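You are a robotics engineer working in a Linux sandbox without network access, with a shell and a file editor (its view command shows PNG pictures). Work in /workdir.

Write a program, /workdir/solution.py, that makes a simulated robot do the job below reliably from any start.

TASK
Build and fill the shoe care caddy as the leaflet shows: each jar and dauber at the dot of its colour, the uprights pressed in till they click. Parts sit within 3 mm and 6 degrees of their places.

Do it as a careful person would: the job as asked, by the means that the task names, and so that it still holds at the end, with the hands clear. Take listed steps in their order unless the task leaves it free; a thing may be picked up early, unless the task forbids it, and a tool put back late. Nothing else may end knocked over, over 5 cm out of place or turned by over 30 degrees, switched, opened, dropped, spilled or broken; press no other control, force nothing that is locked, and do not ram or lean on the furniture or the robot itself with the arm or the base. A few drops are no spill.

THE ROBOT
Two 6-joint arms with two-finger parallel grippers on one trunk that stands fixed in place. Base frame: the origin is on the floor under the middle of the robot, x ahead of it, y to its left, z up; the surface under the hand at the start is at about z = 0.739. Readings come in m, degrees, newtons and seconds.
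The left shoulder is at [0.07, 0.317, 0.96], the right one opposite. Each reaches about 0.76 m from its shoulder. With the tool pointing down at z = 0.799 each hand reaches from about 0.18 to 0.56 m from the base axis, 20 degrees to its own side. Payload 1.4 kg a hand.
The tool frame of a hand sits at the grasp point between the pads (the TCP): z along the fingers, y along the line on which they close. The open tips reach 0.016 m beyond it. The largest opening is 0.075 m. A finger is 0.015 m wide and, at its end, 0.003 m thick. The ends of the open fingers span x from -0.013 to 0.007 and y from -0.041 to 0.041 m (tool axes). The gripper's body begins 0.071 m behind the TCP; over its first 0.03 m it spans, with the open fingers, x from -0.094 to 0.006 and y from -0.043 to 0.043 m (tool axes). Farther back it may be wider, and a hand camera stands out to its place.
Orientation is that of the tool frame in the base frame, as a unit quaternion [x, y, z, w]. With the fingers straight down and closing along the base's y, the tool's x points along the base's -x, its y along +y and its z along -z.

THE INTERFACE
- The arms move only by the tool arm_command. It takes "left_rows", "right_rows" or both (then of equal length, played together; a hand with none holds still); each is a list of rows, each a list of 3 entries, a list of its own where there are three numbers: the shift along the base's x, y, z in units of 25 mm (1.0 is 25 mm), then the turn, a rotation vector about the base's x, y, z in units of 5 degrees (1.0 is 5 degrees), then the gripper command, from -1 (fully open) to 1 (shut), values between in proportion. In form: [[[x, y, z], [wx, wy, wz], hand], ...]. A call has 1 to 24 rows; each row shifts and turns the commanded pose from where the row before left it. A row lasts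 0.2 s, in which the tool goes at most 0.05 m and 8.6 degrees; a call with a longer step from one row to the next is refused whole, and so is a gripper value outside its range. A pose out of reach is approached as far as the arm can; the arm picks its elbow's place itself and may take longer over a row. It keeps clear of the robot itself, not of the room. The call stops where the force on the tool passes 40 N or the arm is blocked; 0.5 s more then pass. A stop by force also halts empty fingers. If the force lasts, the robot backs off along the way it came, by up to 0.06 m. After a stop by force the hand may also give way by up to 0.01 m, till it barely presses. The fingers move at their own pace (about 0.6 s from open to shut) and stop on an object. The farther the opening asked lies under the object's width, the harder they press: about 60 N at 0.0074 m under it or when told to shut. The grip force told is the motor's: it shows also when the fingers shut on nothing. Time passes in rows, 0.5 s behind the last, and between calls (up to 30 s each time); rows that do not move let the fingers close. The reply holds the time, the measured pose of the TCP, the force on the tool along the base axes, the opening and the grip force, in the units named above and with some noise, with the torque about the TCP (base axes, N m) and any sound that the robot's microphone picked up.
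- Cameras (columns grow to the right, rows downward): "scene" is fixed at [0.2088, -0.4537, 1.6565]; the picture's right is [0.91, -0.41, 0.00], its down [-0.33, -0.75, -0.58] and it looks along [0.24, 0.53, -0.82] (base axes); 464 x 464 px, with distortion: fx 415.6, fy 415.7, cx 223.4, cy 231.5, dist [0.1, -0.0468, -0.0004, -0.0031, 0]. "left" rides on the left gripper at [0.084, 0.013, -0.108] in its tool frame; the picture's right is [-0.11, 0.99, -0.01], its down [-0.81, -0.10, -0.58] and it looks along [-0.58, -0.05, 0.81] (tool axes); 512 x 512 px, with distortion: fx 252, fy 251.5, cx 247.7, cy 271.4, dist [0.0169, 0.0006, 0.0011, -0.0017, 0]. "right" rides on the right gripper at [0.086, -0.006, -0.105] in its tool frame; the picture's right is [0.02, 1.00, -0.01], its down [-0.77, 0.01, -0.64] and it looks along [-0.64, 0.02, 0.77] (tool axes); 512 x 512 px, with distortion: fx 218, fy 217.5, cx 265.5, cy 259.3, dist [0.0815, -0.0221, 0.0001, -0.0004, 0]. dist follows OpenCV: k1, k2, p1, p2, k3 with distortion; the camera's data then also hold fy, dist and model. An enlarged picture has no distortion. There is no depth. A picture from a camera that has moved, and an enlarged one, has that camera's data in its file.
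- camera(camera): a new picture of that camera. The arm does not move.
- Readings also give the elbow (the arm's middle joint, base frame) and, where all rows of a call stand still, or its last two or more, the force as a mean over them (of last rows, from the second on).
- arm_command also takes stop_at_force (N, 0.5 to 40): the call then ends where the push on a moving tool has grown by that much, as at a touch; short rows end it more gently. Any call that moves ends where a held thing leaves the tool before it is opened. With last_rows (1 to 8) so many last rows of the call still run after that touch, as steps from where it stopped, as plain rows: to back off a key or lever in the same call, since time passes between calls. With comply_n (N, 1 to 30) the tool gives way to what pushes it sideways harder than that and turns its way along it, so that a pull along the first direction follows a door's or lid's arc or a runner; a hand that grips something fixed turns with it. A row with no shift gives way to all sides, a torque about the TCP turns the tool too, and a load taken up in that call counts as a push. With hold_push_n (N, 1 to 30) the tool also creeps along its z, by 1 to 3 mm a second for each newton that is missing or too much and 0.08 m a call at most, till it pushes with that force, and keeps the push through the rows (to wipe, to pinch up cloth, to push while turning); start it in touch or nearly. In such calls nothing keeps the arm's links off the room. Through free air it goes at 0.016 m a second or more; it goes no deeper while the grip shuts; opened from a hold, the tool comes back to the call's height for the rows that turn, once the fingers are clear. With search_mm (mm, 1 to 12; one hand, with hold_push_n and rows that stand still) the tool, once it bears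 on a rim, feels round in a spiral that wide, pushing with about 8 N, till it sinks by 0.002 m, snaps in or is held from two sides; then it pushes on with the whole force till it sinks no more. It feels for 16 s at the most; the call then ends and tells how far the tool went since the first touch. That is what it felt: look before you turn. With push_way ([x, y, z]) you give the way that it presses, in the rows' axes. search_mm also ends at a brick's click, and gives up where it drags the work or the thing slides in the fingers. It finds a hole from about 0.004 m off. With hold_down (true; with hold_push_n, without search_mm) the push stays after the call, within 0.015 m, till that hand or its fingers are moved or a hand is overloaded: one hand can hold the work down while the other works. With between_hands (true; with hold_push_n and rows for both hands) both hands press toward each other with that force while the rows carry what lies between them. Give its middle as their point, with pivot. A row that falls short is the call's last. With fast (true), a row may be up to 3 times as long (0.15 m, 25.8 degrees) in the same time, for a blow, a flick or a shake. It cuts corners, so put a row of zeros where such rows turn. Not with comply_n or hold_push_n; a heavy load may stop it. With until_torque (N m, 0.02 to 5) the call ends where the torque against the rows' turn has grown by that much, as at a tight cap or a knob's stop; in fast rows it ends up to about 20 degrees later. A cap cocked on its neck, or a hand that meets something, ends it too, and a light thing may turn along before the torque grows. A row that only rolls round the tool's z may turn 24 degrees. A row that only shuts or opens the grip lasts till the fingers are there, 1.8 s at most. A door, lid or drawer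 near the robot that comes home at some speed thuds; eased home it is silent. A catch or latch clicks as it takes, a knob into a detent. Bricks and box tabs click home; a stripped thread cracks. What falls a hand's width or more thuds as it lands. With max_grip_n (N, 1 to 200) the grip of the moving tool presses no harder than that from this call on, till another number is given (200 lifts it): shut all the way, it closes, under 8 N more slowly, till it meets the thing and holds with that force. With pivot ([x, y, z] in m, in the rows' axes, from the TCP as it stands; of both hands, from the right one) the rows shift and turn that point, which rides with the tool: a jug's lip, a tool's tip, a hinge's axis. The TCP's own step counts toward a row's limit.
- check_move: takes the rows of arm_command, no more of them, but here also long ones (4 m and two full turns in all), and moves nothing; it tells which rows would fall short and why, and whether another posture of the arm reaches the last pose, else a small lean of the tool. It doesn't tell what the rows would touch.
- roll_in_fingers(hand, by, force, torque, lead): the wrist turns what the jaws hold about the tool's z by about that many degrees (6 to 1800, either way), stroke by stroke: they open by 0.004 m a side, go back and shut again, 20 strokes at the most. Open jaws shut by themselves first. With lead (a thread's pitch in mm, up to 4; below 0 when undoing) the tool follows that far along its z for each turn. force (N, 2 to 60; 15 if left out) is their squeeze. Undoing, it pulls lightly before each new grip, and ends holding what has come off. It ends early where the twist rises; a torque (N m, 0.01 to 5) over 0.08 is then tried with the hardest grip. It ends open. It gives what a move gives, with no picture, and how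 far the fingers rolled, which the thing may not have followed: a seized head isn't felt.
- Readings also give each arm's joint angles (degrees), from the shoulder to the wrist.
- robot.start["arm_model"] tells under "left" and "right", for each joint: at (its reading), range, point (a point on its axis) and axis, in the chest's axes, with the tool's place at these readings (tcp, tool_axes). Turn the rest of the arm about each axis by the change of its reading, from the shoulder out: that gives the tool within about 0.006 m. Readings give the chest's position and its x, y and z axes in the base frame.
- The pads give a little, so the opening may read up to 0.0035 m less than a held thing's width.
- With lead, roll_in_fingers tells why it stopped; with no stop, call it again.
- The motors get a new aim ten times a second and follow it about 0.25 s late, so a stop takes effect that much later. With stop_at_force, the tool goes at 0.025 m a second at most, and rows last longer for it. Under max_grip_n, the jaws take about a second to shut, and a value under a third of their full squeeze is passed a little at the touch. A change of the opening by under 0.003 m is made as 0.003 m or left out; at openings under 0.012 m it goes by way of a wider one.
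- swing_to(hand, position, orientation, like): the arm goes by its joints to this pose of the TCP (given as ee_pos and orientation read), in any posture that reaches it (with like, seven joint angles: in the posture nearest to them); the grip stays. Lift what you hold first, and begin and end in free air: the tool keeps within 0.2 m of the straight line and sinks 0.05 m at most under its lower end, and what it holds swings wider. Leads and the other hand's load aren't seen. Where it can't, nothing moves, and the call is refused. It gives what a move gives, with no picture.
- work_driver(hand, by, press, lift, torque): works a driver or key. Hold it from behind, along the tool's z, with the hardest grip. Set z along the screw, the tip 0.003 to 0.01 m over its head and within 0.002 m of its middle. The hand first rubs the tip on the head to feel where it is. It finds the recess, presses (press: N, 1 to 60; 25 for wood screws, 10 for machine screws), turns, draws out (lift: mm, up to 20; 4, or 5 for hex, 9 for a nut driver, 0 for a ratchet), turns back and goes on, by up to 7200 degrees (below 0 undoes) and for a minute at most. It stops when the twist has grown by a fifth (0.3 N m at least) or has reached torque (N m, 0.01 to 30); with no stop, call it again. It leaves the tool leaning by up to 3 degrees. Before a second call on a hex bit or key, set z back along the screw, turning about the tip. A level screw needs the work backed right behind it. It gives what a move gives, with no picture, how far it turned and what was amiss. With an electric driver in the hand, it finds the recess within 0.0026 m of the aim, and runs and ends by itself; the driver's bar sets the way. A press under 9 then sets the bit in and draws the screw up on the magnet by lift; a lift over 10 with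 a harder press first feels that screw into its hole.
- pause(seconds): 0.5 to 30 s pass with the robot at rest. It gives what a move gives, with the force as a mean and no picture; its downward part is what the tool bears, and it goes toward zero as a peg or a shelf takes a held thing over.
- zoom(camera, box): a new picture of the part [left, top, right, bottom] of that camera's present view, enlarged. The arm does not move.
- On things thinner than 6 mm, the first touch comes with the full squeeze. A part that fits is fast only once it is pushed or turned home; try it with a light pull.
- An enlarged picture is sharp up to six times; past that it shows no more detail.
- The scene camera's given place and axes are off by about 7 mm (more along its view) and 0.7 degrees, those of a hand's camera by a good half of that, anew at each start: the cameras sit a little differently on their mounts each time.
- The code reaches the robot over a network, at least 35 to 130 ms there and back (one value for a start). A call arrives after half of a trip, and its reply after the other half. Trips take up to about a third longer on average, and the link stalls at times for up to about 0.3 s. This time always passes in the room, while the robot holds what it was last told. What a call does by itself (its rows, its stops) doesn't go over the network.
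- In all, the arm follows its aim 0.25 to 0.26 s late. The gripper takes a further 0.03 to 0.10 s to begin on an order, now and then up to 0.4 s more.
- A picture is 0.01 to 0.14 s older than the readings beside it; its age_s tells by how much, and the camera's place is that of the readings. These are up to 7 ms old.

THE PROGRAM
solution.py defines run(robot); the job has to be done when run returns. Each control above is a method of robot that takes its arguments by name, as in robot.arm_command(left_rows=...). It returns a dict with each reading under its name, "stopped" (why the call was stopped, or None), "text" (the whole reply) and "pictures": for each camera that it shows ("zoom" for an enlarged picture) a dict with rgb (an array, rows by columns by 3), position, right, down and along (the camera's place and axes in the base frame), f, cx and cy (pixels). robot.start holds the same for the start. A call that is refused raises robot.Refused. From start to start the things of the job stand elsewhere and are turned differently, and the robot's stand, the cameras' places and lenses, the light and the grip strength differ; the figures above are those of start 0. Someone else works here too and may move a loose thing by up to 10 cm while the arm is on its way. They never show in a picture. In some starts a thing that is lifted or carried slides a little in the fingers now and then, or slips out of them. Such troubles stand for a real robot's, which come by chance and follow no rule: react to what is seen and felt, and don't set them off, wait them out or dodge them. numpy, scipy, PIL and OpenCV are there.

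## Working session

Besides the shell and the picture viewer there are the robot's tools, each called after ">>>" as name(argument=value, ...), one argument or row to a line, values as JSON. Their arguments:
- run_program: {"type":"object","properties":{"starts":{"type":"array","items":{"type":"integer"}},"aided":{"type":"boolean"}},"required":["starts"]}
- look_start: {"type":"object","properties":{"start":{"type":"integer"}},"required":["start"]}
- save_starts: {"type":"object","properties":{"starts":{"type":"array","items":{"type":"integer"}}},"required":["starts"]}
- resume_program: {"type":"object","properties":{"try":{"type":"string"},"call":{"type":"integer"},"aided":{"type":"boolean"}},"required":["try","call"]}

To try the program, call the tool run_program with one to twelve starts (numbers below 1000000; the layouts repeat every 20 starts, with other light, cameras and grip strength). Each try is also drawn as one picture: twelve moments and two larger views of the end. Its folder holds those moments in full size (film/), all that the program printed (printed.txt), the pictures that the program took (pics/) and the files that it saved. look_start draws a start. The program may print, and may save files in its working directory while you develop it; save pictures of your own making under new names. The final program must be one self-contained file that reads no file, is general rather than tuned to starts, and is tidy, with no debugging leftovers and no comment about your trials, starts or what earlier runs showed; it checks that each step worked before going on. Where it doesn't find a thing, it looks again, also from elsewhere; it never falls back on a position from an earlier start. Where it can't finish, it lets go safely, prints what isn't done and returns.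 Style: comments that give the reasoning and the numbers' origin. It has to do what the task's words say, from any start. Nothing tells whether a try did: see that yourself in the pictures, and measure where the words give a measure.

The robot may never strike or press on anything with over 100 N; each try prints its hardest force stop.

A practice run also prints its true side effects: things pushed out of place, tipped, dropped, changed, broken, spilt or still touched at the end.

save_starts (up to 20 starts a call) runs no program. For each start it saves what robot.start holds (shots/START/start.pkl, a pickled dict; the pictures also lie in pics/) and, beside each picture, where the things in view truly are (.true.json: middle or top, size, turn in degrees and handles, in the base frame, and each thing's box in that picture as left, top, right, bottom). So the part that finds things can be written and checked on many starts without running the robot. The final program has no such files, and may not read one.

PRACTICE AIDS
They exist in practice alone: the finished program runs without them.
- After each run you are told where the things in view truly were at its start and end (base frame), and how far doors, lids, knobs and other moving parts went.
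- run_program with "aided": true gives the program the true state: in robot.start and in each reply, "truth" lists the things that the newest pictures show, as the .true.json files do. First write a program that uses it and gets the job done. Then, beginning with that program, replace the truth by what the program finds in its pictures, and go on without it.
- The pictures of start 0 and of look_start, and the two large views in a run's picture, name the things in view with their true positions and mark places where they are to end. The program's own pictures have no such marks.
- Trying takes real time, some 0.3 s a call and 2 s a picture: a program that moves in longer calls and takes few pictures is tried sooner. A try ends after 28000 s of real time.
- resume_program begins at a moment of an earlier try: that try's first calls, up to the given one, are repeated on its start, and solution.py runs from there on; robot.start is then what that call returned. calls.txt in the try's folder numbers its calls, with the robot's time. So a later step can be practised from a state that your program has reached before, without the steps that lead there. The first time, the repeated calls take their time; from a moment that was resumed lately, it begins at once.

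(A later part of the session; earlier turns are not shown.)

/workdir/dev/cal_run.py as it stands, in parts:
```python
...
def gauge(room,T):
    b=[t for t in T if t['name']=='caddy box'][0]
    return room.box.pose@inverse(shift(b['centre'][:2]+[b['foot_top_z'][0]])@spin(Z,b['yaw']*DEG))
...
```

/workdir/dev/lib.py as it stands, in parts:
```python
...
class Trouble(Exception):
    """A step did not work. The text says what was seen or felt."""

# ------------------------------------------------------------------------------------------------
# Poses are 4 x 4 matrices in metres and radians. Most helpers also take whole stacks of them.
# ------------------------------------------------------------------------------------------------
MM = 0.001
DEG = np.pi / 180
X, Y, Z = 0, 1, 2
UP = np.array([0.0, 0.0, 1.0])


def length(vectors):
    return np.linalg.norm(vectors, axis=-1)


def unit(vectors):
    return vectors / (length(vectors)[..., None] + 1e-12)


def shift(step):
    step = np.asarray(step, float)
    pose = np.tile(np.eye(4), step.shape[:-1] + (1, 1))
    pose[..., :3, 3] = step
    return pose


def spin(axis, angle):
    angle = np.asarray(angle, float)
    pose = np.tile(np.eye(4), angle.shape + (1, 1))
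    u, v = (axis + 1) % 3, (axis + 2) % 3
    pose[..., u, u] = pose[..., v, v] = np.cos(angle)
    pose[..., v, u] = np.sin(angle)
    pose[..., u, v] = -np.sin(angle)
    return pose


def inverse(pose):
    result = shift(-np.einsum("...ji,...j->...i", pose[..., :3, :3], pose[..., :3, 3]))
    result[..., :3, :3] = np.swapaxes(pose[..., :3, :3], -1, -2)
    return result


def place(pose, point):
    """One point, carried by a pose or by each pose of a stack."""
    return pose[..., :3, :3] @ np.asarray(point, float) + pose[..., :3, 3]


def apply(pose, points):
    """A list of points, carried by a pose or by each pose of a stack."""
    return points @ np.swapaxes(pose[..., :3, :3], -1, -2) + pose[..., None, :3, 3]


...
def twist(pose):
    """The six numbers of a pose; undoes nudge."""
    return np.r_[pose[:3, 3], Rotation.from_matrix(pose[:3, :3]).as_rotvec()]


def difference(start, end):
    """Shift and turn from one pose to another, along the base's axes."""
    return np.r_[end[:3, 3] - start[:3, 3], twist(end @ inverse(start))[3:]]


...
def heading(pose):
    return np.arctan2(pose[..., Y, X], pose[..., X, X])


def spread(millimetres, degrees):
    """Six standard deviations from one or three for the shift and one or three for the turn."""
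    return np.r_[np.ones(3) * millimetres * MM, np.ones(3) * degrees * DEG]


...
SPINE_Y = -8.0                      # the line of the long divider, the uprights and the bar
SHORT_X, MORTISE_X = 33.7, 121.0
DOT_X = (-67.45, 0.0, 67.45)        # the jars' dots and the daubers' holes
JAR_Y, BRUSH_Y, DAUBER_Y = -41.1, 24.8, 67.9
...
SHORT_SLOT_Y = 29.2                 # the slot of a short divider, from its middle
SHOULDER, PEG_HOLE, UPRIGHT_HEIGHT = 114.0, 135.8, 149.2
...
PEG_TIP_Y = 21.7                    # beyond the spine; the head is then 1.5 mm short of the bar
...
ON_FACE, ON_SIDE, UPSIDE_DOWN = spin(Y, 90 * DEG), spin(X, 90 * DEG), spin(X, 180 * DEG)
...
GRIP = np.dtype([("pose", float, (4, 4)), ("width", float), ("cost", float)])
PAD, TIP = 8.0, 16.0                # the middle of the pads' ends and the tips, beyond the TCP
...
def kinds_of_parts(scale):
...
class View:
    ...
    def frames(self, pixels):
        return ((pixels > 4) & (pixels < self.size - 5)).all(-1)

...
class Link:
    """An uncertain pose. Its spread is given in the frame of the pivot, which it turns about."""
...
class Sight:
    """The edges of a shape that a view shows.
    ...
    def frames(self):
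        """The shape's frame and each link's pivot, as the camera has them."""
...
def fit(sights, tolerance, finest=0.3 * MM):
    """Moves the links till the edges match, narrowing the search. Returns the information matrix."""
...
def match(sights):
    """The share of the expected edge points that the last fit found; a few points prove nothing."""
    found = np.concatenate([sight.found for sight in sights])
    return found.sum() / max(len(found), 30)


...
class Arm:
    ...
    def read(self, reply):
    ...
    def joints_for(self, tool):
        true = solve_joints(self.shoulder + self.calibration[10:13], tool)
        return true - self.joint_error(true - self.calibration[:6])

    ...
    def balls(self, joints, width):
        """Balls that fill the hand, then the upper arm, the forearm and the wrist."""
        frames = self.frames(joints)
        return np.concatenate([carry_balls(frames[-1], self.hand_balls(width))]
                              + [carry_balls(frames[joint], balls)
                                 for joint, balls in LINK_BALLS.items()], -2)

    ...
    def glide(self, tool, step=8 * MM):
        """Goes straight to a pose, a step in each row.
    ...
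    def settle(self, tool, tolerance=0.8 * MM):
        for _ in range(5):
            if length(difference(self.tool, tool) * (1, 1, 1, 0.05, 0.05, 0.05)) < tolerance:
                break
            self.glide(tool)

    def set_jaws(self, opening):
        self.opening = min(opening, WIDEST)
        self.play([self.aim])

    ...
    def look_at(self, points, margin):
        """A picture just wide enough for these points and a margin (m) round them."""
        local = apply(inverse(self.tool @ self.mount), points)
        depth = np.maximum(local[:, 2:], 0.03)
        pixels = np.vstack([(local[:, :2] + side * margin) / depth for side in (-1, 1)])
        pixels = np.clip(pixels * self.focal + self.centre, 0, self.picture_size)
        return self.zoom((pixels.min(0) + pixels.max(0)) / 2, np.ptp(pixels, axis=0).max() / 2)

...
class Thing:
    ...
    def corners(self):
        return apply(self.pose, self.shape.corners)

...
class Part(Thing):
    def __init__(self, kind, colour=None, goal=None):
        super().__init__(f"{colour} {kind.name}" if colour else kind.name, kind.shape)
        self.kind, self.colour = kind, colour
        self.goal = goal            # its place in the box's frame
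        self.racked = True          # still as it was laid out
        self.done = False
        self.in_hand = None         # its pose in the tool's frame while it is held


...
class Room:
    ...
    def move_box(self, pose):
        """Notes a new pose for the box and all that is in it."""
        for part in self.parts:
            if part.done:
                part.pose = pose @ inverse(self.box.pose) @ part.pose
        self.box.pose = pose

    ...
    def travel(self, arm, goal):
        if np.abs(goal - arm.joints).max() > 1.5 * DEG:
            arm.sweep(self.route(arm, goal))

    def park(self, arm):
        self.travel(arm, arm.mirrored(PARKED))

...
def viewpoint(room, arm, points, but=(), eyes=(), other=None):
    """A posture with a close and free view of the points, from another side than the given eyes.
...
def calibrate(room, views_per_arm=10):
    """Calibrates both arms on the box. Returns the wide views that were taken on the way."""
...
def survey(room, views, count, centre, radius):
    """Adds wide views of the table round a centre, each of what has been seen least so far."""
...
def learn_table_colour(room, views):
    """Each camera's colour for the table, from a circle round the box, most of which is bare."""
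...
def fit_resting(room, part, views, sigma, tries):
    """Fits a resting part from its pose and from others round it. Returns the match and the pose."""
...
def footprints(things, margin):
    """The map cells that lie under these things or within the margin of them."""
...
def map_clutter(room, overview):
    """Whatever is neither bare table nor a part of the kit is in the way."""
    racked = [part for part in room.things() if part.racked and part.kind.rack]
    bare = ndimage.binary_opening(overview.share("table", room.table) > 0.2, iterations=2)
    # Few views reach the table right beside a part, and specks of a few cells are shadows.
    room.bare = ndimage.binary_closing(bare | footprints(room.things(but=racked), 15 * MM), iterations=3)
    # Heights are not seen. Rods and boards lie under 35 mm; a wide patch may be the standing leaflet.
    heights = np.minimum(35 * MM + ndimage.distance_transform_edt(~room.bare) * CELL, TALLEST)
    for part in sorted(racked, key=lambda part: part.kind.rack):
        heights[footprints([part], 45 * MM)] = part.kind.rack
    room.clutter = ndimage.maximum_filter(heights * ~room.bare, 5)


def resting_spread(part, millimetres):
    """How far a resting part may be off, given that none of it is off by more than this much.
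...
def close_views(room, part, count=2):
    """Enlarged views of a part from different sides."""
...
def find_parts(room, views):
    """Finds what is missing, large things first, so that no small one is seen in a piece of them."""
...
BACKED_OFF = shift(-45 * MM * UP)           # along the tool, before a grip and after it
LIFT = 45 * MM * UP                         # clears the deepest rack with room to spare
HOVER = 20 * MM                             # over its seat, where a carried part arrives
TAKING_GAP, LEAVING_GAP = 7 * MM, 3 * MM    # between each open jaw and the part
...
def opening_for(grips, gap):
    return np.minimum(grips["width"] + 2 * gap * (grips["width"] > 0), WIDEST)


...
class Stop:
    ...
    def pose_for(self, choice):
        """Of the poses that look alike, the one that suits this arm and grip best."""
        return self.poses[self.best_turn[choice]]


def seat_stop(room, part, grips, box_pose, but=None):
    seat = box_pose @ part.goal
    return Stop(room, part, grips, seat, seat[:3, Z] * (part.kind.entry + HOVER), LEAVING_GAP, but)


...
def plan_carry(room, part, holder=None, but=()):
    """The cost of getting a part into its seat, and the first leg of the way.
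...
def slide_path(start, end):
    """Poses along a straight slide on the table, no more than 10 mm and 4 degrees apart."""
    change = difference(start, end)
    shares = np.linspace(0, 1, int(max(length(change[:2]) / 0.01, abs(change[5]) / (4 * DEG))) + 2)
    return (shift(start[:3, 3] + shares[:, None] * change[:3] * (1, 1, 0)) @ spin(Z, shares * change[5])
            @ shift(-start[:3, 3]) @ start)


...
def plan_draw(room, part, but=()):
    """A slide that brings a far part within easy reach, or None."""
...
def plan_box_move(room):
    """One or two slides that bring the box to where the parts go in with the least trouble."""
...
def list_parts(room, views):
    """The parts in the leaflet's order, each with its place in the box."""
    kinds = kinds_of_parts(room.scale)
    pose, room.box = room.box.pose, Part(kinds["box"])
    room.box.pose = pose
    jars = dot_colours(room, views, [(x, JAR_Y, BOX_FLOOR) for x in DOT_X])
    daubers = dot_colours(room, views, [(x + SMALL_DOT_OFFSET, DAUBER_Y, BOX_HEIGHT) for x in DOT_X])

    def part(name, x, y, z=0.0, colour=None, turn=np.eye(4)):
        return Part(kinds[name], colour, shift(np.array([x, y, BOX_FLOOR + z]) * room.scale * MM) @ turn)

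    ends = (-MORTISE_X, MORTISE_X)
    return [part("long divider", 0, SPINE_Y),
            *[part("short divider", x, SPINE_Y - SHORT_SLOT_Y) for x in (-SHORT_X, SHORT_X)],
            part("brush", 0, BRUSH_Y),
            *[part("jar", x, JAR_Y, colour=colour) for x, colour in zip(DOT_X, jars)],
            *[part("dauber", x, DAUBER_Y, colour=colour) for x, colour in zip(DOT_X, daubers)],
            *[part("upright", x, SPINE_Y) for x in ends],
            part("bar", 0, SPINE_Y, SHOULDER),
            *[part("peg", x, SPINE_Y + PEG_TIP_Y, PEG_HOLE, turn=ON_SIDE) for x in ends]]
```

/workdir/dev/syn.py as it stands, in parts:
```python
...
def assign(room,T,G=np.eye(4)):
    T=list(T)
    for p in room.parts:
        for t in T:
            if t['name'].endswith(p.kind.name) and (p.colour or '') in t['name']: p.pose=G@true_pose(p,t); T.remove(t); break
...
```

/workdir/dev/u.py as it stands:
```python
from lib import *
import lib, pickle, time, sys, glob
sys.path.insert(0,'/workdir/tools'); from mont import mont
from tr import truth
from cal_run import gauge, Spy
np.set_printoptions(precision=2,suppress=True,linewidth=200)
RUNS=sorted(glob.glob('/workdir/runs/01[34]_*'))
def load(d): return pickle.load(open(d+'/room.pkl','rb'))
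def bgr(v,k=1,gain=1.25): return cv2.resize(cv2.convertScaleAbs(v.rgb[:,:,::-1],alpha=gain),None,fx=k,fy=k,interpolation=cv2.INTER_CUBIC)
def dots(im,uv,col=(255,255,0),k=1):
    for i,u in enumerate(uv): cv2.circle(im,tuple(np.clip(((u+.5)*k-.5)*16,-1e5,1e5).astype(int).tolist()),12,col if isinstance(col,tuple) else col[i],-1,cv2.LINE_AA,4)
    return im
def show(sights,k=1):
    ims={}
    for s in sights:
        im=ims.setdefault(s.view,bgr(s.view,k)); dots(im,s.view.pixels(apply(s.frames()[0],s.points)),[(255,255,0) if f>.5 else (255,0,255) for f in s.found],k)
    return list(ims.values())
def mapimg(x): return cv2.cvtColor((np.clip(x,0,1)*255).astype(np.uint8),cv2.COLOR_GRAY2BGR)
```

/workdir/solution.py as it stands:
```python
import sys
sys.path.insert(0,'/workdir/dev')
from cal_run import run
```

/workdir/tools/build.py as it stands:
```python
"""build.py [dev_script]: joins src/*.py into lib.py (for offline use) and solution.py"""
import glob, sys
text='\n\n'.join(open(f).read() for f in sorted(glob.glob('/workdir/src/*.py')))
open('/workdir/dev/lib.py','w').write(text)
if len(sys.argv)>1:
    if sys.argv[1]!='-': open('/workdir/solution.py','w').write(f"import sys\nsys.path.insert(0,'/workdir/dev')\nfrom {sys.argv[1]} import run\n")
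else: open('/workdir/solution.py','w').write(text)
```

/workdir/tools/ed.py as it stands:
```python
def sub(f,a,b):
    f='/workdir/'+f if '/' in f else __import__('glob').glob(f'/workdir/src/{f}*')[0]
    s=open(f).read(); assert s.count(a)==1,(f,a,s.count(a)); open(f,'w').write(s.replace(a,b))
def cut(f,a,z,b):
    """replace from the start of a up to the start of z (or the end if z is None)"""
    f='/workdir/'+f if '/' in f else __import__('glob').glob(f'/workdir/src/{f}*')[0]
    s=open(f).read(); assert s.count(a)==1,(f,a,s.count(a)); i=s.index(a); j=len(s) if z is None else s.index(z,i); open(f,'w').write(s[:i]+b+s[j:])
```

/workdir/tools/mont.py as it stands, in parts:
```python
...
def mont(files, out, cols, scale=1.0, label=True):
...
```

View /workdir/tmp/a.png

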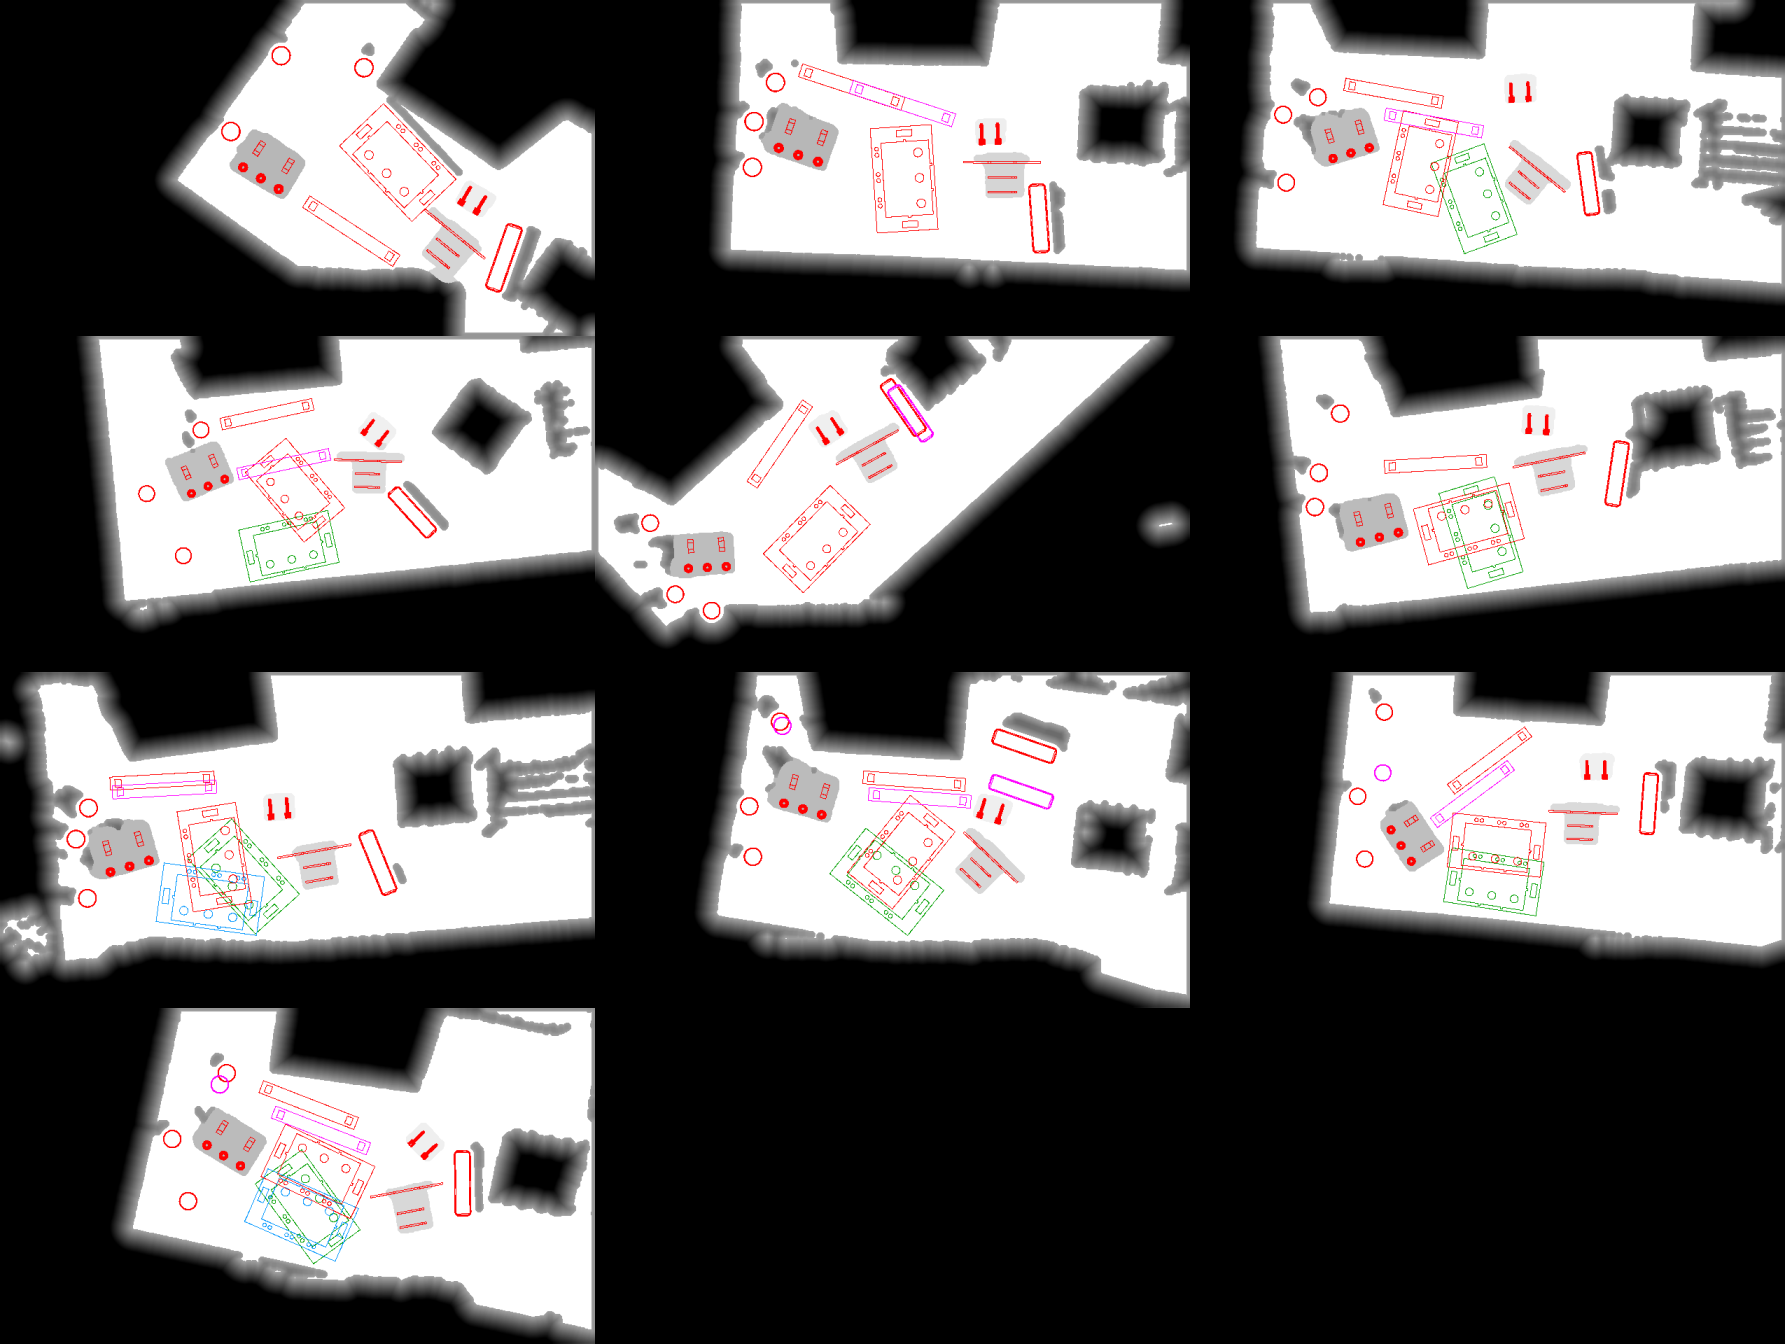

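```bash
cd /workdir && python - <<'E'
import sys; sys.path.insert(0,'tools')
from ed import *
cut('60','    # Few views reach the table right','    # Heights are not seen','''    bare = ndimage.binary_closing(bare | footprints(room.things(racked), 15 * MM), iterations=3)
    # No view reaches the table right behind a part; a patch that ends there is taken to be bare.
    patches, _ = ndimage.label(~bare)
    beyond = ~footprints(room.things(racked), 0.07) | footprints(racked, 0)
    room.bare = bare | ~np.isin(patches, patches[beyond])
''')
open('src/70_handle.py','w').write('''# ------------------------------------------------------------------------------------------------
# Taking parts, sliding them and putting them down.
# ------------------------------------------------------------------------------------------------
def close_in(room, part, leg):
    """Brings the open hand to the grip, after a last look at the part from just before it."""
    arm, grip, part.pose = leg.arm, leg.grip["pose"], leg.start
    room.park(arm.other)
    arm.opening = opening_for(leg.grip, TAKING_GAP)
    room.travel(arm, arm.joints_for(part.pose @ grip @ BACKED_OFF))
    arm.settle(part.pose @ grip @ BACKED_OFF, 3 * MM)
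    edges, pose = fit_resting(room, part, [arm.look_at(part.corners, 0.02)], resting_spread(part, 2), 4)
    print("LAST LOOK", round(edges, 2), (difference(part.pose, pose) / spread(1, 1)).round(1))
    if edges < 0.45:
        raise Trouble(f"the {part.name} is not where it was")
    part.pose = pose
    arm.glide(pose @ grip @ shift(-18 * MM * UP))
    arm.settle(pose @ grip @ shift(-10 * MM * UP), 2 * MM)


def grasp(arm, part, grip):
    arm.settle(part.pose @ grip["pose"])
    arm.set_jaws(0)
    print("GRASP", round(arm.width * 1000, 1), round(grip["width"] * 1000, 1))
    # The pads give, so the opening reads up to 3.5 mm short.
    if not max(grip["width"] - 6 * MM, 1.5 * MM) < arm.width < grip["width"] + 4 * MM:
        raise Trouble(f"the jaws closed to {arm.width / MM:.0f} mm, which is not the {part.name}")
    arm.held, part.in_hand = part, inverse(grip["pose"])


def let_go(arm):
    arm.held = None
    arm.set_jaws(max(arm.width + 2 * LEAVING_GAP + 2 * MM, 13 * MM))
    arm.glide(arm.tool @ BACKED_OFF)


def pick_up(room, part, leg):
    close_in(room, part, leg)
    grasp(leg.arm, part, leg.grip)
    part.racked = False
    start = leg.arm.tool
    # In short stages, each aimed anew, so that the part does not cant in its rack and lift it.
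    for share in (0.15, 0.3, 0.55, 1):
        leg.arm.glide(shift(share * LIFT) @ start, 5 * MM)


def put_down(room, part, leg):
    arm = leg.arm
    room.park(arm.other)
    room.travel(arm, arm.joints_for(shift(LIFT) @ leg.end @ inverse(part.in_hand)))
    for height in (10 * MM, 3 * MM, 0):
        arm.settle(shift(height * UP) @ leg.end @ inverse(part.in_hand), 1.5 * MM)
    arm.glide(shift(-2 * MM * UP) @ arm.tool)
    part.pose = leg.end
    let_go(arm)


def slide(room, part, leg):
    arm, hold = leg.arm, leg.grip["pose"]
    close_in(room, part, leg)
    if leg.grip["width"]:
        grasp(arm, part, leg.grip)
        path = slide_path(part.pose, leg.end)
        for pose in [*path[::4], path[-1], path[-1]]:
            arm.glide(shift(2 * MM * UP) @ pose @ hold)
        arm.glide(shift(-2 * MM * UP) @ arm.tool)
        let_go(arm)
    else:
        arm.settle(shift(2 * MM * UP) @ part.pose @ hold, 1.5 * MM)
        pressing = shift(-9 * MM * UP) @ arm.aim
        arm.play([pressing, pressing, *(slide_path(part.pose, leg.end) @ inverse(part.pose) @ pressing)])
        arm.glide(shift(30 * MM * UP) @ arm.tool)
    part.pose = leg.end
''')
open('src/75_seat.py','w').write('''# ------------------------------------------------------------------------------------------------
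# Seating. The fits leave half a millimetre, less than the arms can be trusted for, so both cameras
# measure the part against the box at every step.
# ------------------------------------------------------------------------------------------------
# Jaws centre and square what they hold; it is free only to shift and turn between the pads.
GRIP_SPREAD = spread((2.5, 1.2, 2.5), (1.5, 3, 1.5))
LOADED_CAMERA_SPREAD = spread(2, 0.5)
BOX_SPREAD = spread((2, 2, 0.01), (0.001, 0.001, 1))
SEATED_SPREAD = spread(0.7, 0.7)


class Watch:
    """Both cameras on a held part and on what it goes into."""

    def __init__(self, room, arm):
        self.room, self.arm, self.part = room, arm, arm.held
        self.best_match = 1.0

    def look(self):
        """Brings the poses of the part, of the box and of the part's mates up to date."""
        room, arm, part = self.room, self.arm, self.part
        part.pose = arm.tool @ part.in_hand
        views = [each.look_at(part.corners, 0.035) for each in (arm, arm.other)]
        cameras = [Link(view.pose, LOADED_CAMERA_SPREAD) for view in views]
        box = Link(room.box.pose, BOX_SPREAD)
        to_camera = inverse(views[0].pose)
        grip = Link(to_camera @ part.pose, GRIP_SPREAD, to_camera @ arm.tool @ shift(PAD * MM * UP))
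        chains = {room.box: [box], part: [cameras[0], grip]}
        for mate in part.mates:
            chains[mate] = [box, Link(inverse(room.box.pose) @ mate.pose, SEATED_SPREAD)]

        def fit_things(things, tolerance):
            sights = [Sight(view, thing.shape, camera, chains[thing],
                            [other for other in room.things() + [part] if other is not thing])
                      for thing in things for view, camera in zip(views, cameras)]
            fit(sights, tolerance)
            return sights

        fit_things([room.box, *part.mates], 3 * MM)
        links = [*cameras, box, grip]
        start, results = [link.change for link in links], []
        for attempt in range(6):
            for link, change in zip(links, start):
                link.change = change
            grip.change = room.random.normal(size=6) * GRIP_SPREAD * min(attempt, 1)
            sights = fit_things([part, room.box, *part.mates], 2 * MM)
            results.append((match(sights[:2]), [link.change for link in links]))
            if results[-1][0] > self.best_match - 0.08:
                break
        for link, change in zip(links, max(results, key=lambda result: result[0])[1]):
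            link.change = change
        part.pose = cameras[0].pose @ grip.pose
        sights = self.sights = fit_things([part, room.box, *part.mates], 0.8 * MM)
        self.best_match = match(sights[:2])
        if match(sights[2:]) < 0.4:
            raise Trouble("the box is not where it was")
        if self.best_match < 0.35:
            raise Trouble(f"the {part.name} does not sit in the hand as it did")
        room.move_box(box.pose)
        for mate in part.mates:
            mate.pose = box.pose @ chains[mate][1].pose
        part.pose = cameras[0].pose @ grip.pose
        part.in_hand = inverse(arm.tool) @ views[0].pose @ grip.pose


def seat_of(room, part):
    """The part's seat, turned to whichever of the poses that look alike is nearest to the part's."""
    seat = room.box.pose @ part.goal
    turn, count = heading(inverse(seat) @ part.pose), len(part.kind.turns)
    if count <= 2:
        turn = np.rint(turn * count / (2 * np.pi)) * 2 * np.pi / count
    return seat @ spin(Z, turn)


def leading_end(part):
    return part.shape.corners[part.shape.corners[:, Z] < 0.5 * MM]


def offsets_from_seat(room, part):
    """For each corner of the end that goes in first, how far it is from its place."""
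    end = leading_end(part)
    return apply(inverse(seat_of(room, part)) @ part.pose, end) - end


def carry_to_seat(room, arm):
    """Posts the other hand to watch, and brings the part over its seat."""
    part, entry = arm.held, arm.held.kind.entry
    grip = np.array([(inverse(part.in_hand), arm.width, 0)], GRIP)
    seat = seat_stop(room, part, grip, room.box.pose, []).pose_for((room.arms.index(arm), 0))
    poses = seat @ shift(np.outer((entry, 0, entry + HOVER), UP))
    postures = arm.joints_for(np.vstack([poses @ grip["pose"], seat @ grip["pose"] @ BACKED_OFF]))
    points = np.vstack([part.kind.balls[::3, :3], np.resize(leading_end(part), (len(part.kind.balls) // 2, 3))])
    room.travel(arm.other, viewpoint(room, arm.other, apply(poses[0], points + 2 * MM * UP),
                                     eyes=[(arm.frames(postures[0])[-1] @ arm.mount)[:3, 3]],
                                     other=arm.balls(np.vstack([postures, arm.joints]), arm.width)))
    room.travel(arm, postures[2])
    arm.settle(poses[2] @ grip["pose"][0], 2 * MM)


def seat_part(room, arm):
    part, entry, play = arm.held, arm.held.kind.entry, arm.held.kind.play
    watch = Watch(room, arm)

    def look():
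        watch.look()
        offsets = offsets_from_seat(room, part)
        return offsets[:, Z].mean(), length(offsets[:, :2]).max()

    def tool_for(height):
        return arm.tool @ part.in_hand @ inverse(part.pose) @ seat_of(room, part) @ shift(height * UP) @ inverse(part.in_hand)

    height, aside = look()
    arm.settle(tool_for(entry + 6 * MM))
    for _ in range(5):
        height, aside = look()
        if aside < 0.7 * play and height < entry + 4 * MM + play:
            break
        arm.settle(tool_for(entry + 2.5 * MM), 0.3 * MM)
    stuck = 0
    for _ in range(25):
        words = arm.glide(tool_for(max(height - 5 * MM, -2 * MM)), 2.5 * MM)
        before, (height, aside) = height, look()
        if height < 1.0 * MM:
            break
        stuck = stuck + 1 if before - height < MM else 0
        if stuck:
            centre, axes = arm.aim, seat_of(room, part)[:3, :3]
            angles = np.linspace(0, 6 * np.pi, 23)
            radii = (1.5 + 1.5 * stuck) * MM * np.sin(angles / 6) ** 0.5
            arm.play([shift(axes @ (r * np.cos(a), r * np.sin(a), 0)) @ centre for r, a in zip(radii, angles)])
            before, (height, aside) = height, look()
            if before - height > MM:
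                stuck = 0
            if stuck > 2:
                print("STUCK")
                break
    let_go(arm)
    part.done = True
''')
sub('50','''        self.done = False
''','''        self.mates = []             # the parts that it goes onto or into
        self.done = False
''')
cut('80','    ends = (-MORTISE_X',None,'''    spine = part("long divider", 0, SPINE_Y)
    ribs = [part("short divider", x, SPINE_Y - SHORT_SLOT_Y) for x in (-SHORT_X, SHORT_X)]
    filling = [part("brush", 0, BRUSH_Y),
               *[part("jar", x, JAR_Y, colour=colour) for x, colour in zip(DOT_X, jars)],
               *[part("dauber", x, DAUBER_Y, colour=colour) for x, colour in zip(DOT_X, daubers)]]
    uprights = [part("upright", x, SPINE_Y) for x in (-MORTISE_X, MORTISE_X)]
    bar = part("bar", 0, SPINE_Y, SHOULDER)
    pegs = [part("peg", x, SPINE_Y + PEG_TIP_Y, PEG_HOLE, turn=ON_SIDE) for x in (-MORTISE_X, MORTISE_X)]
    bar.mates = uprights
    for rib, peg, upright in zip(ribs, pegs, uprights):
        rib.mates, peg.mates = [spine], [upright, bar]
    return [spine, *ribs, *filling, *uprights, bar, *pegs]


def get_ready(room):
    """Calibrates the arms and finds the box, the parts and the free table."""
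    for arm in room.arms:
        # Shut jaws hide the least. Straight up is the one way known to be free.
        arm.opening = 4 * MM
        arm.play([shift(UP * max(0, room.table + 0.26 - arm.aim[Z, 3])) @ arm.aim])
    for arm in room.arms:
        room.park(arm)
    views = calibrate(room)
    learn_table_colour(room, views)
    room.parts = list_parts(room, views)
    for _ in survey(room, views, 4, room.box.middle, 0.7):
        pass
    map_clutter(room, find_parts(room, views))


def find_again(room, part, millimetres):
    views = close_views(room, part)
    edges, pose = fit_resting(room, part, views, resting_spread(part, millimetres), 12)
    print("AGAIN", part.name, round(edges, 2), (difference(part.pose, pose) / spread(1, 1)).round(1))
    if edges < 0.5:
        raise Trouble(f"the {part.name} is not where it was left")
    part.pose = pose


def place_box(room):
    for leg in plan_box_move(room):
        slide(room, room.box, leg._replace(start=room.box.pose))
        find_again(room, room.box, 6)


def install(room, part):
    while not part.done:
        cost, leg = plan_carry(room, part)
        print("PLAN", part.name, round(cost, 1), leg.arm.name, leg.end is not None)
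        if cost > 4 and len(part.kind.holds) and (draw := plan_draw(room, part)):
            slide(room, part, draw)
            find_again(room, part, 15)
            continue
        if np.isinf(cost):
            raise Trouble(f"no way to take the {part.name}")
        pick_up(room, part, leg)
        if leg.end is None:
            carry_to_seat(room, leg.arm)
            seat_part(room, leg.arm)
        else:
            put_down(room, part, leg)
            find_again(room, part, 4)
''')
E
cat > dev/drv.py <<'E'
"""development driver: logging, checkpoints, overlays"""
import lib, pickle, time, traceback, os, re, sys
from lib import *
from cal_run import gauge
sys.path.insert(0,'/workdir/tools'); from mont import mont
np.set_printoptions(precision=2,suppress=True,linewidth=200)
CFG=eval(open('/workdir/dev/cfg.txt').read())
class Spy:
    def __init__(s,robot,n=0): s.robot=robot; s.start=robot.start; s.Refused=robot.Refused; s.n=n; s.last=None
    def call(s,n,k):
        r=getattr(s.robot,n)(**k); s.n+=1; s.last=r
        if n!='zoom':
            extra=[l for l in r['text'].split('\n') if not re.match(r'(left_|right_|chest|time)',l) and l.strip() and not re.match(r'\d+ of \d+ rows|done',l)]
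            if r.get('stopped') or any('sound' in l or 'hear' in l for l in extra) or CFG.get('text'): print('  !!',s.n,r.get('stopped'),extra)
        return r
    def __getattr__(s,n):
        if n.startswith('__'): raise AttributeError(n)
        return lambda **k: s.call(n,k)
    def __getstate__(s): return dict(n=s.n)
def overlay(sights,name):
    from u import show
    mont(show(sights),name,2)
def hook():
    look=lib.Watch.look
    def look2(w,*a,**k):
        try: return look(w,*a,**k)
        finally:
            p=w.part; n=w.arm.robot.n; S=lib.seat_of(w.room,p); t=twist(inverse(S)@p.pose)/spread(1,1)
            lag=S[:3,:3].T@difference(w.arm.stated_tool,w.arm.aim)[:3]*1000
            print('  %d'%n,'off %.1f %.1f %.1f rot %.1f %.1f %.1f'%tuple(t),'lag %.0f %.0f %.0f'%tuple(lag),'m',*['%d'%(100*s.found.mean()) if len(s.found) else '-' for s in getattr(w,'sights',[])[:6]])
            if hasattr(w,'sights'): overlay(w.sights,'w%04d.jpg'%n)
    lib.Watch.look=look2
def save(room,tag):
    n=room.arms[0].robot.n; print('CHECKPOINT',n,tag,'cpu %.0f'%time.process_time()); pickle.dump(room,open('cp%d.pkl'%n,'wb'))
def resume(robot):
    room=pickle.load(open('/workdir/runs/%s/cp%d.pkl'%CFG['resume'],'rb')); spy=Spy(robot,CFG['resume'][1]); K=kinds_of_parts(room.scale)
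    for a in room.arms: a.robot=spy
    for p in [room.box]+room.parts: p.kind=K[p.kind.name]; p.shape=p.kind.shape
    return room
def run(robot):
    hook()
    try:
        if CFG.get('resume'): room=resume(robot)
        else:
            room=Room(Spy(robot)); lib.get_ready(room); save(room,'ready'); lib.place_box(room)
        for part in [p for p in room.parts if not p.done][:CFG.get('count',99)]:
            save(room,part.name); lib.install(room,part)
        save(room,'end')
    except Exception: traceback.print_exc(file=sys.stdout)
E
echo "dict()" > dev/cfg.txt; python tools/build.py drv; head -c 600 runs/014_start1/calls.txt
```

```text
1 1.2 s arm_command
2 2.4 s arm_command
3 4.5 s arm_command
4 7.7 s arm_command
5 12.1 s arm_command
6 12.2 s zoom
7 12.4 s zoom
8 12.6 s zoom
9 12.7 s zoom
10 18.4 s arm_command
11 20.6 s arm_command
12 20.7 s zoom
13 21.0 s zoom
14 21.1 s zoom
15 24.6 s arm_command
16 24.6 s zoom
17 24.9 s zoom
18 25.0 s zoom
19 29.0 s arm_command
20 29.0 s zoom
21 29.3 s zoom
22 29.4 s zoom
23 33.7 s arm_command
24 33.8 s zoom
25 34.2 s zoom
26 34.2 s zoom
27 39.0 s arm_command
28 39.1 s zoom
29 39.5 s zoom
30 39.5 s zoom
31 45.2 s arm_command
32 49.0 s arm_command
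33 49.0 s zoom
34 49.5 s zoom
35 49.6 s zo
```

>>> run_program(
  starts=[13],
  aided=true,
)

```text
start 13: the program ran to its end; ended at 434 s after 210 calls; force stops 0; side effects: none; picture: runs/015_start13/film.png
truly, at the start (base frame, m): caddy box middle [0.465, -0.01, 0.75], turned -142.0 degrees; long divider middle [0.541, -0.221, 0.751], turned -94.0 degrees; short divider middle [0.466, -0.216, 0.751], turned 176.0 degrees; short divider middle [0.504, -0.219, 0.751], turned 176.0 degrees; shine brush middle [0.389, -0.342, 0.754], turned -140.0 degrees; handle bar middle [0.685, 0.062, 0.741], turned 100.0 degrees; black cream jar middle [0.471, 0.414, 0.754], turned 107.0 degrees; black cream dauber middle [0.504, 0.19, 0.784], turned -98.0 degrees; brown cream jar middle [0.29, 0.316, 0.754], turned -19.0 degrees; brown cream dauber middle [0.486, 0.238, 0.784], turned -97.0 degrees; red cream jar middle [0.647, 0.252, 0.754], turned -79.0 degrees; red cream dauber middle [0.467, 0.286, 0.784], turned -133.0 degrees; peg middle [0.637, -0.226, 0.745], turned -130.0 degrees; peg middle [0.604, -0.265, 0.745], turned -130.0 degrees; upright middle [0.527, 0.299, 0.808], turned 111.0 degrees; upright middle [0.557, 0.22, 0.808], turned 111.0 degrees
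truly, at the end (base frame, m): caddy box middle [0.465, -0.01, 0.75], turned -142.0 degrees; long divider middle [0.541, -0.221, 0.751], turned -94.0 degrees; short divider middle [0.466, -0.216, 0.751], turned 176.0 degrees; short divider middle [0.504, -0.219, 0.751], turned 176.0 degrees; shine brush middle [0.389, -0.342, 0.754], turned -140.0 degrees; handle bar middle [0.685, 0.062, 0.741], turned 100.0 degrees; black cream jar middle [0.471, 0.414, 0.754], turned 107.0 degrees; black cream dauber middle [0.504, 0.19, 0.784], turned -98.0 degrees; brown cream jar middle [0.29, 0.316, 0.754], turned -19.0 degrees; brown cream dauber middle [0.486, 0.238, 0.784], turned -97.0 degrees; red cream jar middle [0.647, 0.252, 0.754], turned -79.0 degrees; red cream dauber middle [0.467, 0.286, 0.784], turned -133.0 degrees; peg middle [0.637, -0.226, 0.745], turned -130.0 degrees; peg middle [0.604, -0.265, 0.745], turned -130.0 degrees; upright middle [0.527, 0.299, 0.808], turned 111.0 degrees; upright middle [0.557, 0.22, 0.808], turned 111.0 degrees
FIND brush [0.6  0.71 0.82 0.91] 0.91 0.34
FIND brush [0.6  0.71 0.82 0.91] 0.82 0.35
FIND brush [0.6  0.71 0.82 0.91] 0.71 0.31
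FIND bar [0.73 0.79 0.95 1.37] 1.37 0.53
FIND bar [0.73 0.79 0.95 1.37] 0.95 0.6
FIND black jar [0.28 0.51 0.52 1.26] 1.26 0.83
FIND brown jar [0.31 0.44 0.45 1.38] 1.38 0.88
FIND red jar [0.43 0.43 0.44 1.24] 1.24 0.6
FIND upright [0.45 0.46 0.99 1.21] 1.21 0.87
FIND upright [0.39 0.41 0.54 0.99] 0.99 0.87
FIND black dauber [0.39 0.4  0.49 1.23] 1.23 0.8
FIND brown dauber [0.16 0.24 1.12] 1.12 0.79
FIND red dauber [0.37 0.4  0.4  1.23] 1.23 0.66
FIND long divider [0.7  0.74 0.87 1.22] 1.22 0.91
FIND peg [0.57 0.94 1.36 1.38] 1.38 0.95
FIND peg [0.79 0.87 0.88 1.36] 1.36 0.94
FIND short divider [0.91 1.18 1.37 1.53] 1.53 0.91
FIND short divider [0.87 0.9  0.93 1.37] 1.37 0.93
CHECKPOINT 210 ready cpu 74
Traceback (most recent call last):
  File "/workdir/dev/drv.py", line 45, in run
    room=Room(Spy(robot)); lib.get_ready(room); save(room,'ready'); lib.place_box(room)
                                                                    ~~~~~~~~~~~~~^^^^^^
  File "/workdir/dev/lib.py", line 1962, in place_box
    for leg in plan_box_move(room):
               ~~~~~~~~~~~~~^^^^^^
  File "/workdir/dev/lib.py", line 1658, in plan_box_move
    costs = Stop(room, part, part.kind.grips, part.pose, LIFT, TAKING_GAP, [part, box]).costs
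            ~~~~^^^^^^^^^^^^^^^^^^^^^^^^^^^^^^^^^^^^^^^^^^^^^^^^^^^^^^^^^^^^^^^^^^^^^^^
  File "/workdir/dev/lib.py", line 1528, in __init__
    self.poses = pose @ part.kind.turns
                 ~~~~~^~~~~~~~~~~~~~~~~
ValueError: matmul: Input operand 0 does not have enough dimensions (has 0, gufunc core with signature (n?,k),(k,m?)->(n?,m?) requires 1)
```

```bash
cd /workdir/dev && cat > t9.py <<'E'
from syn import *
ims=[]; last=[]
f0=lib.fit
def f1(s,*a): last[:]=s; return f0(s,*a)
lib.fit=f1
for d in RUNS[2:]:
    room,views,T=load(d); G=gauge(room,T)
    for v in views: v.labels=None
    learn_table_colour(room,views); room.parts=list_parts(room,views); assign(room,T,G); print(d[-7:],end=' ')
    for p in room.parts:
        if p.name not in('brush','bar'): continue
        cv=[v for t,v in room.close if t['name'].endswith(p.name)][:2]
        q,P=fit_resting(room,p,cv+views,resting_spread(p,1),1); print(p.name,round(q,2),[int(100*s.found.mean()) for s in last],difference(p.pose,P)/spread(1,1),end=' ')
        if d.endswith('13'): ims+=show(last)[:3]
    print()
mont(ims,'../tmp/a.png',3,.8); print(ims[0].shape)
E
python t9.py
```

```text
_start1 brush 0.59 [67, 36, 88, 92, 24] [ 0.51 -4.06  0.44 -0.13  0.12  0.24] bar 0.72 [22, 98, 95, 94, 94] [-1.    1.25 -0.19 -0.24  0.04  0.01] 
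start13 brush 0.95 [95, 92, 99, 92, 93] [-1.65 -2.69 -0.34  0.37  0.09  0.38] bar 0.45 [19, 12, 95, 91, 84] [-1.13 -1.15 -0.41 -0.01 -0.08 -0.29] 
start17 brush 0.87 [94, 90, 71, 82, 82] [ 1.38 -0.47 -0.36 -0.3   0.86 -0.9 ] bar 0.74 [97, 98, 96, 29, 26] [-1.16  0.7  -0.37  0.18 -0.04  0.11] 
start18 brush 0.88 [88, 92, 87, 86, 78] [ 3.55 -0.92  0.06  0.27  0.52  0.15] bar 0.98 [98, 96, 99, 97, 95] [-1.24  1.5  -0.26 -0.22  0.    0.78] 
start19 brush 0.91 [93, 88, 92, 88, 91] [-3.96 -3.4   0.22  0.    0.02 -0.07] bar 0.98 [97, 98, 96, 96, 97] [-0.44 -0.16  0.06  0.05 -0.26  0.16] 
_start2 brush 0.76 [99, 93, 6, 95, 93] [-0.96 -1.37 -0.45  0.16  0.59  0.21] bar 0.83 [97, 97, 24, 97, 95] [-0.89 -0.23 -0.45 -0.06  0.11 -0.06] 
_start3 brush 0.93 [92, 93, 92, 92, 90] [ 2.86 -0.99 -0.27  0.33  0.78  0.25] bar 0.97 [98, 97, 95, 98, 95] [-0.85  1.93 -0.28  0.02 -0.04  0.7 ] 
_start9 brush 0.93 [93, 93, 87, 93, 94] [ 1.71 -2.98 -0.25  0.1   0.58  0.2 ] bar 0.97 [97, 96, 96, 99, 97] [-0.42  0.59 -0.24 -0.15 -0.13  0.08] 
(512, 512, 3)
```

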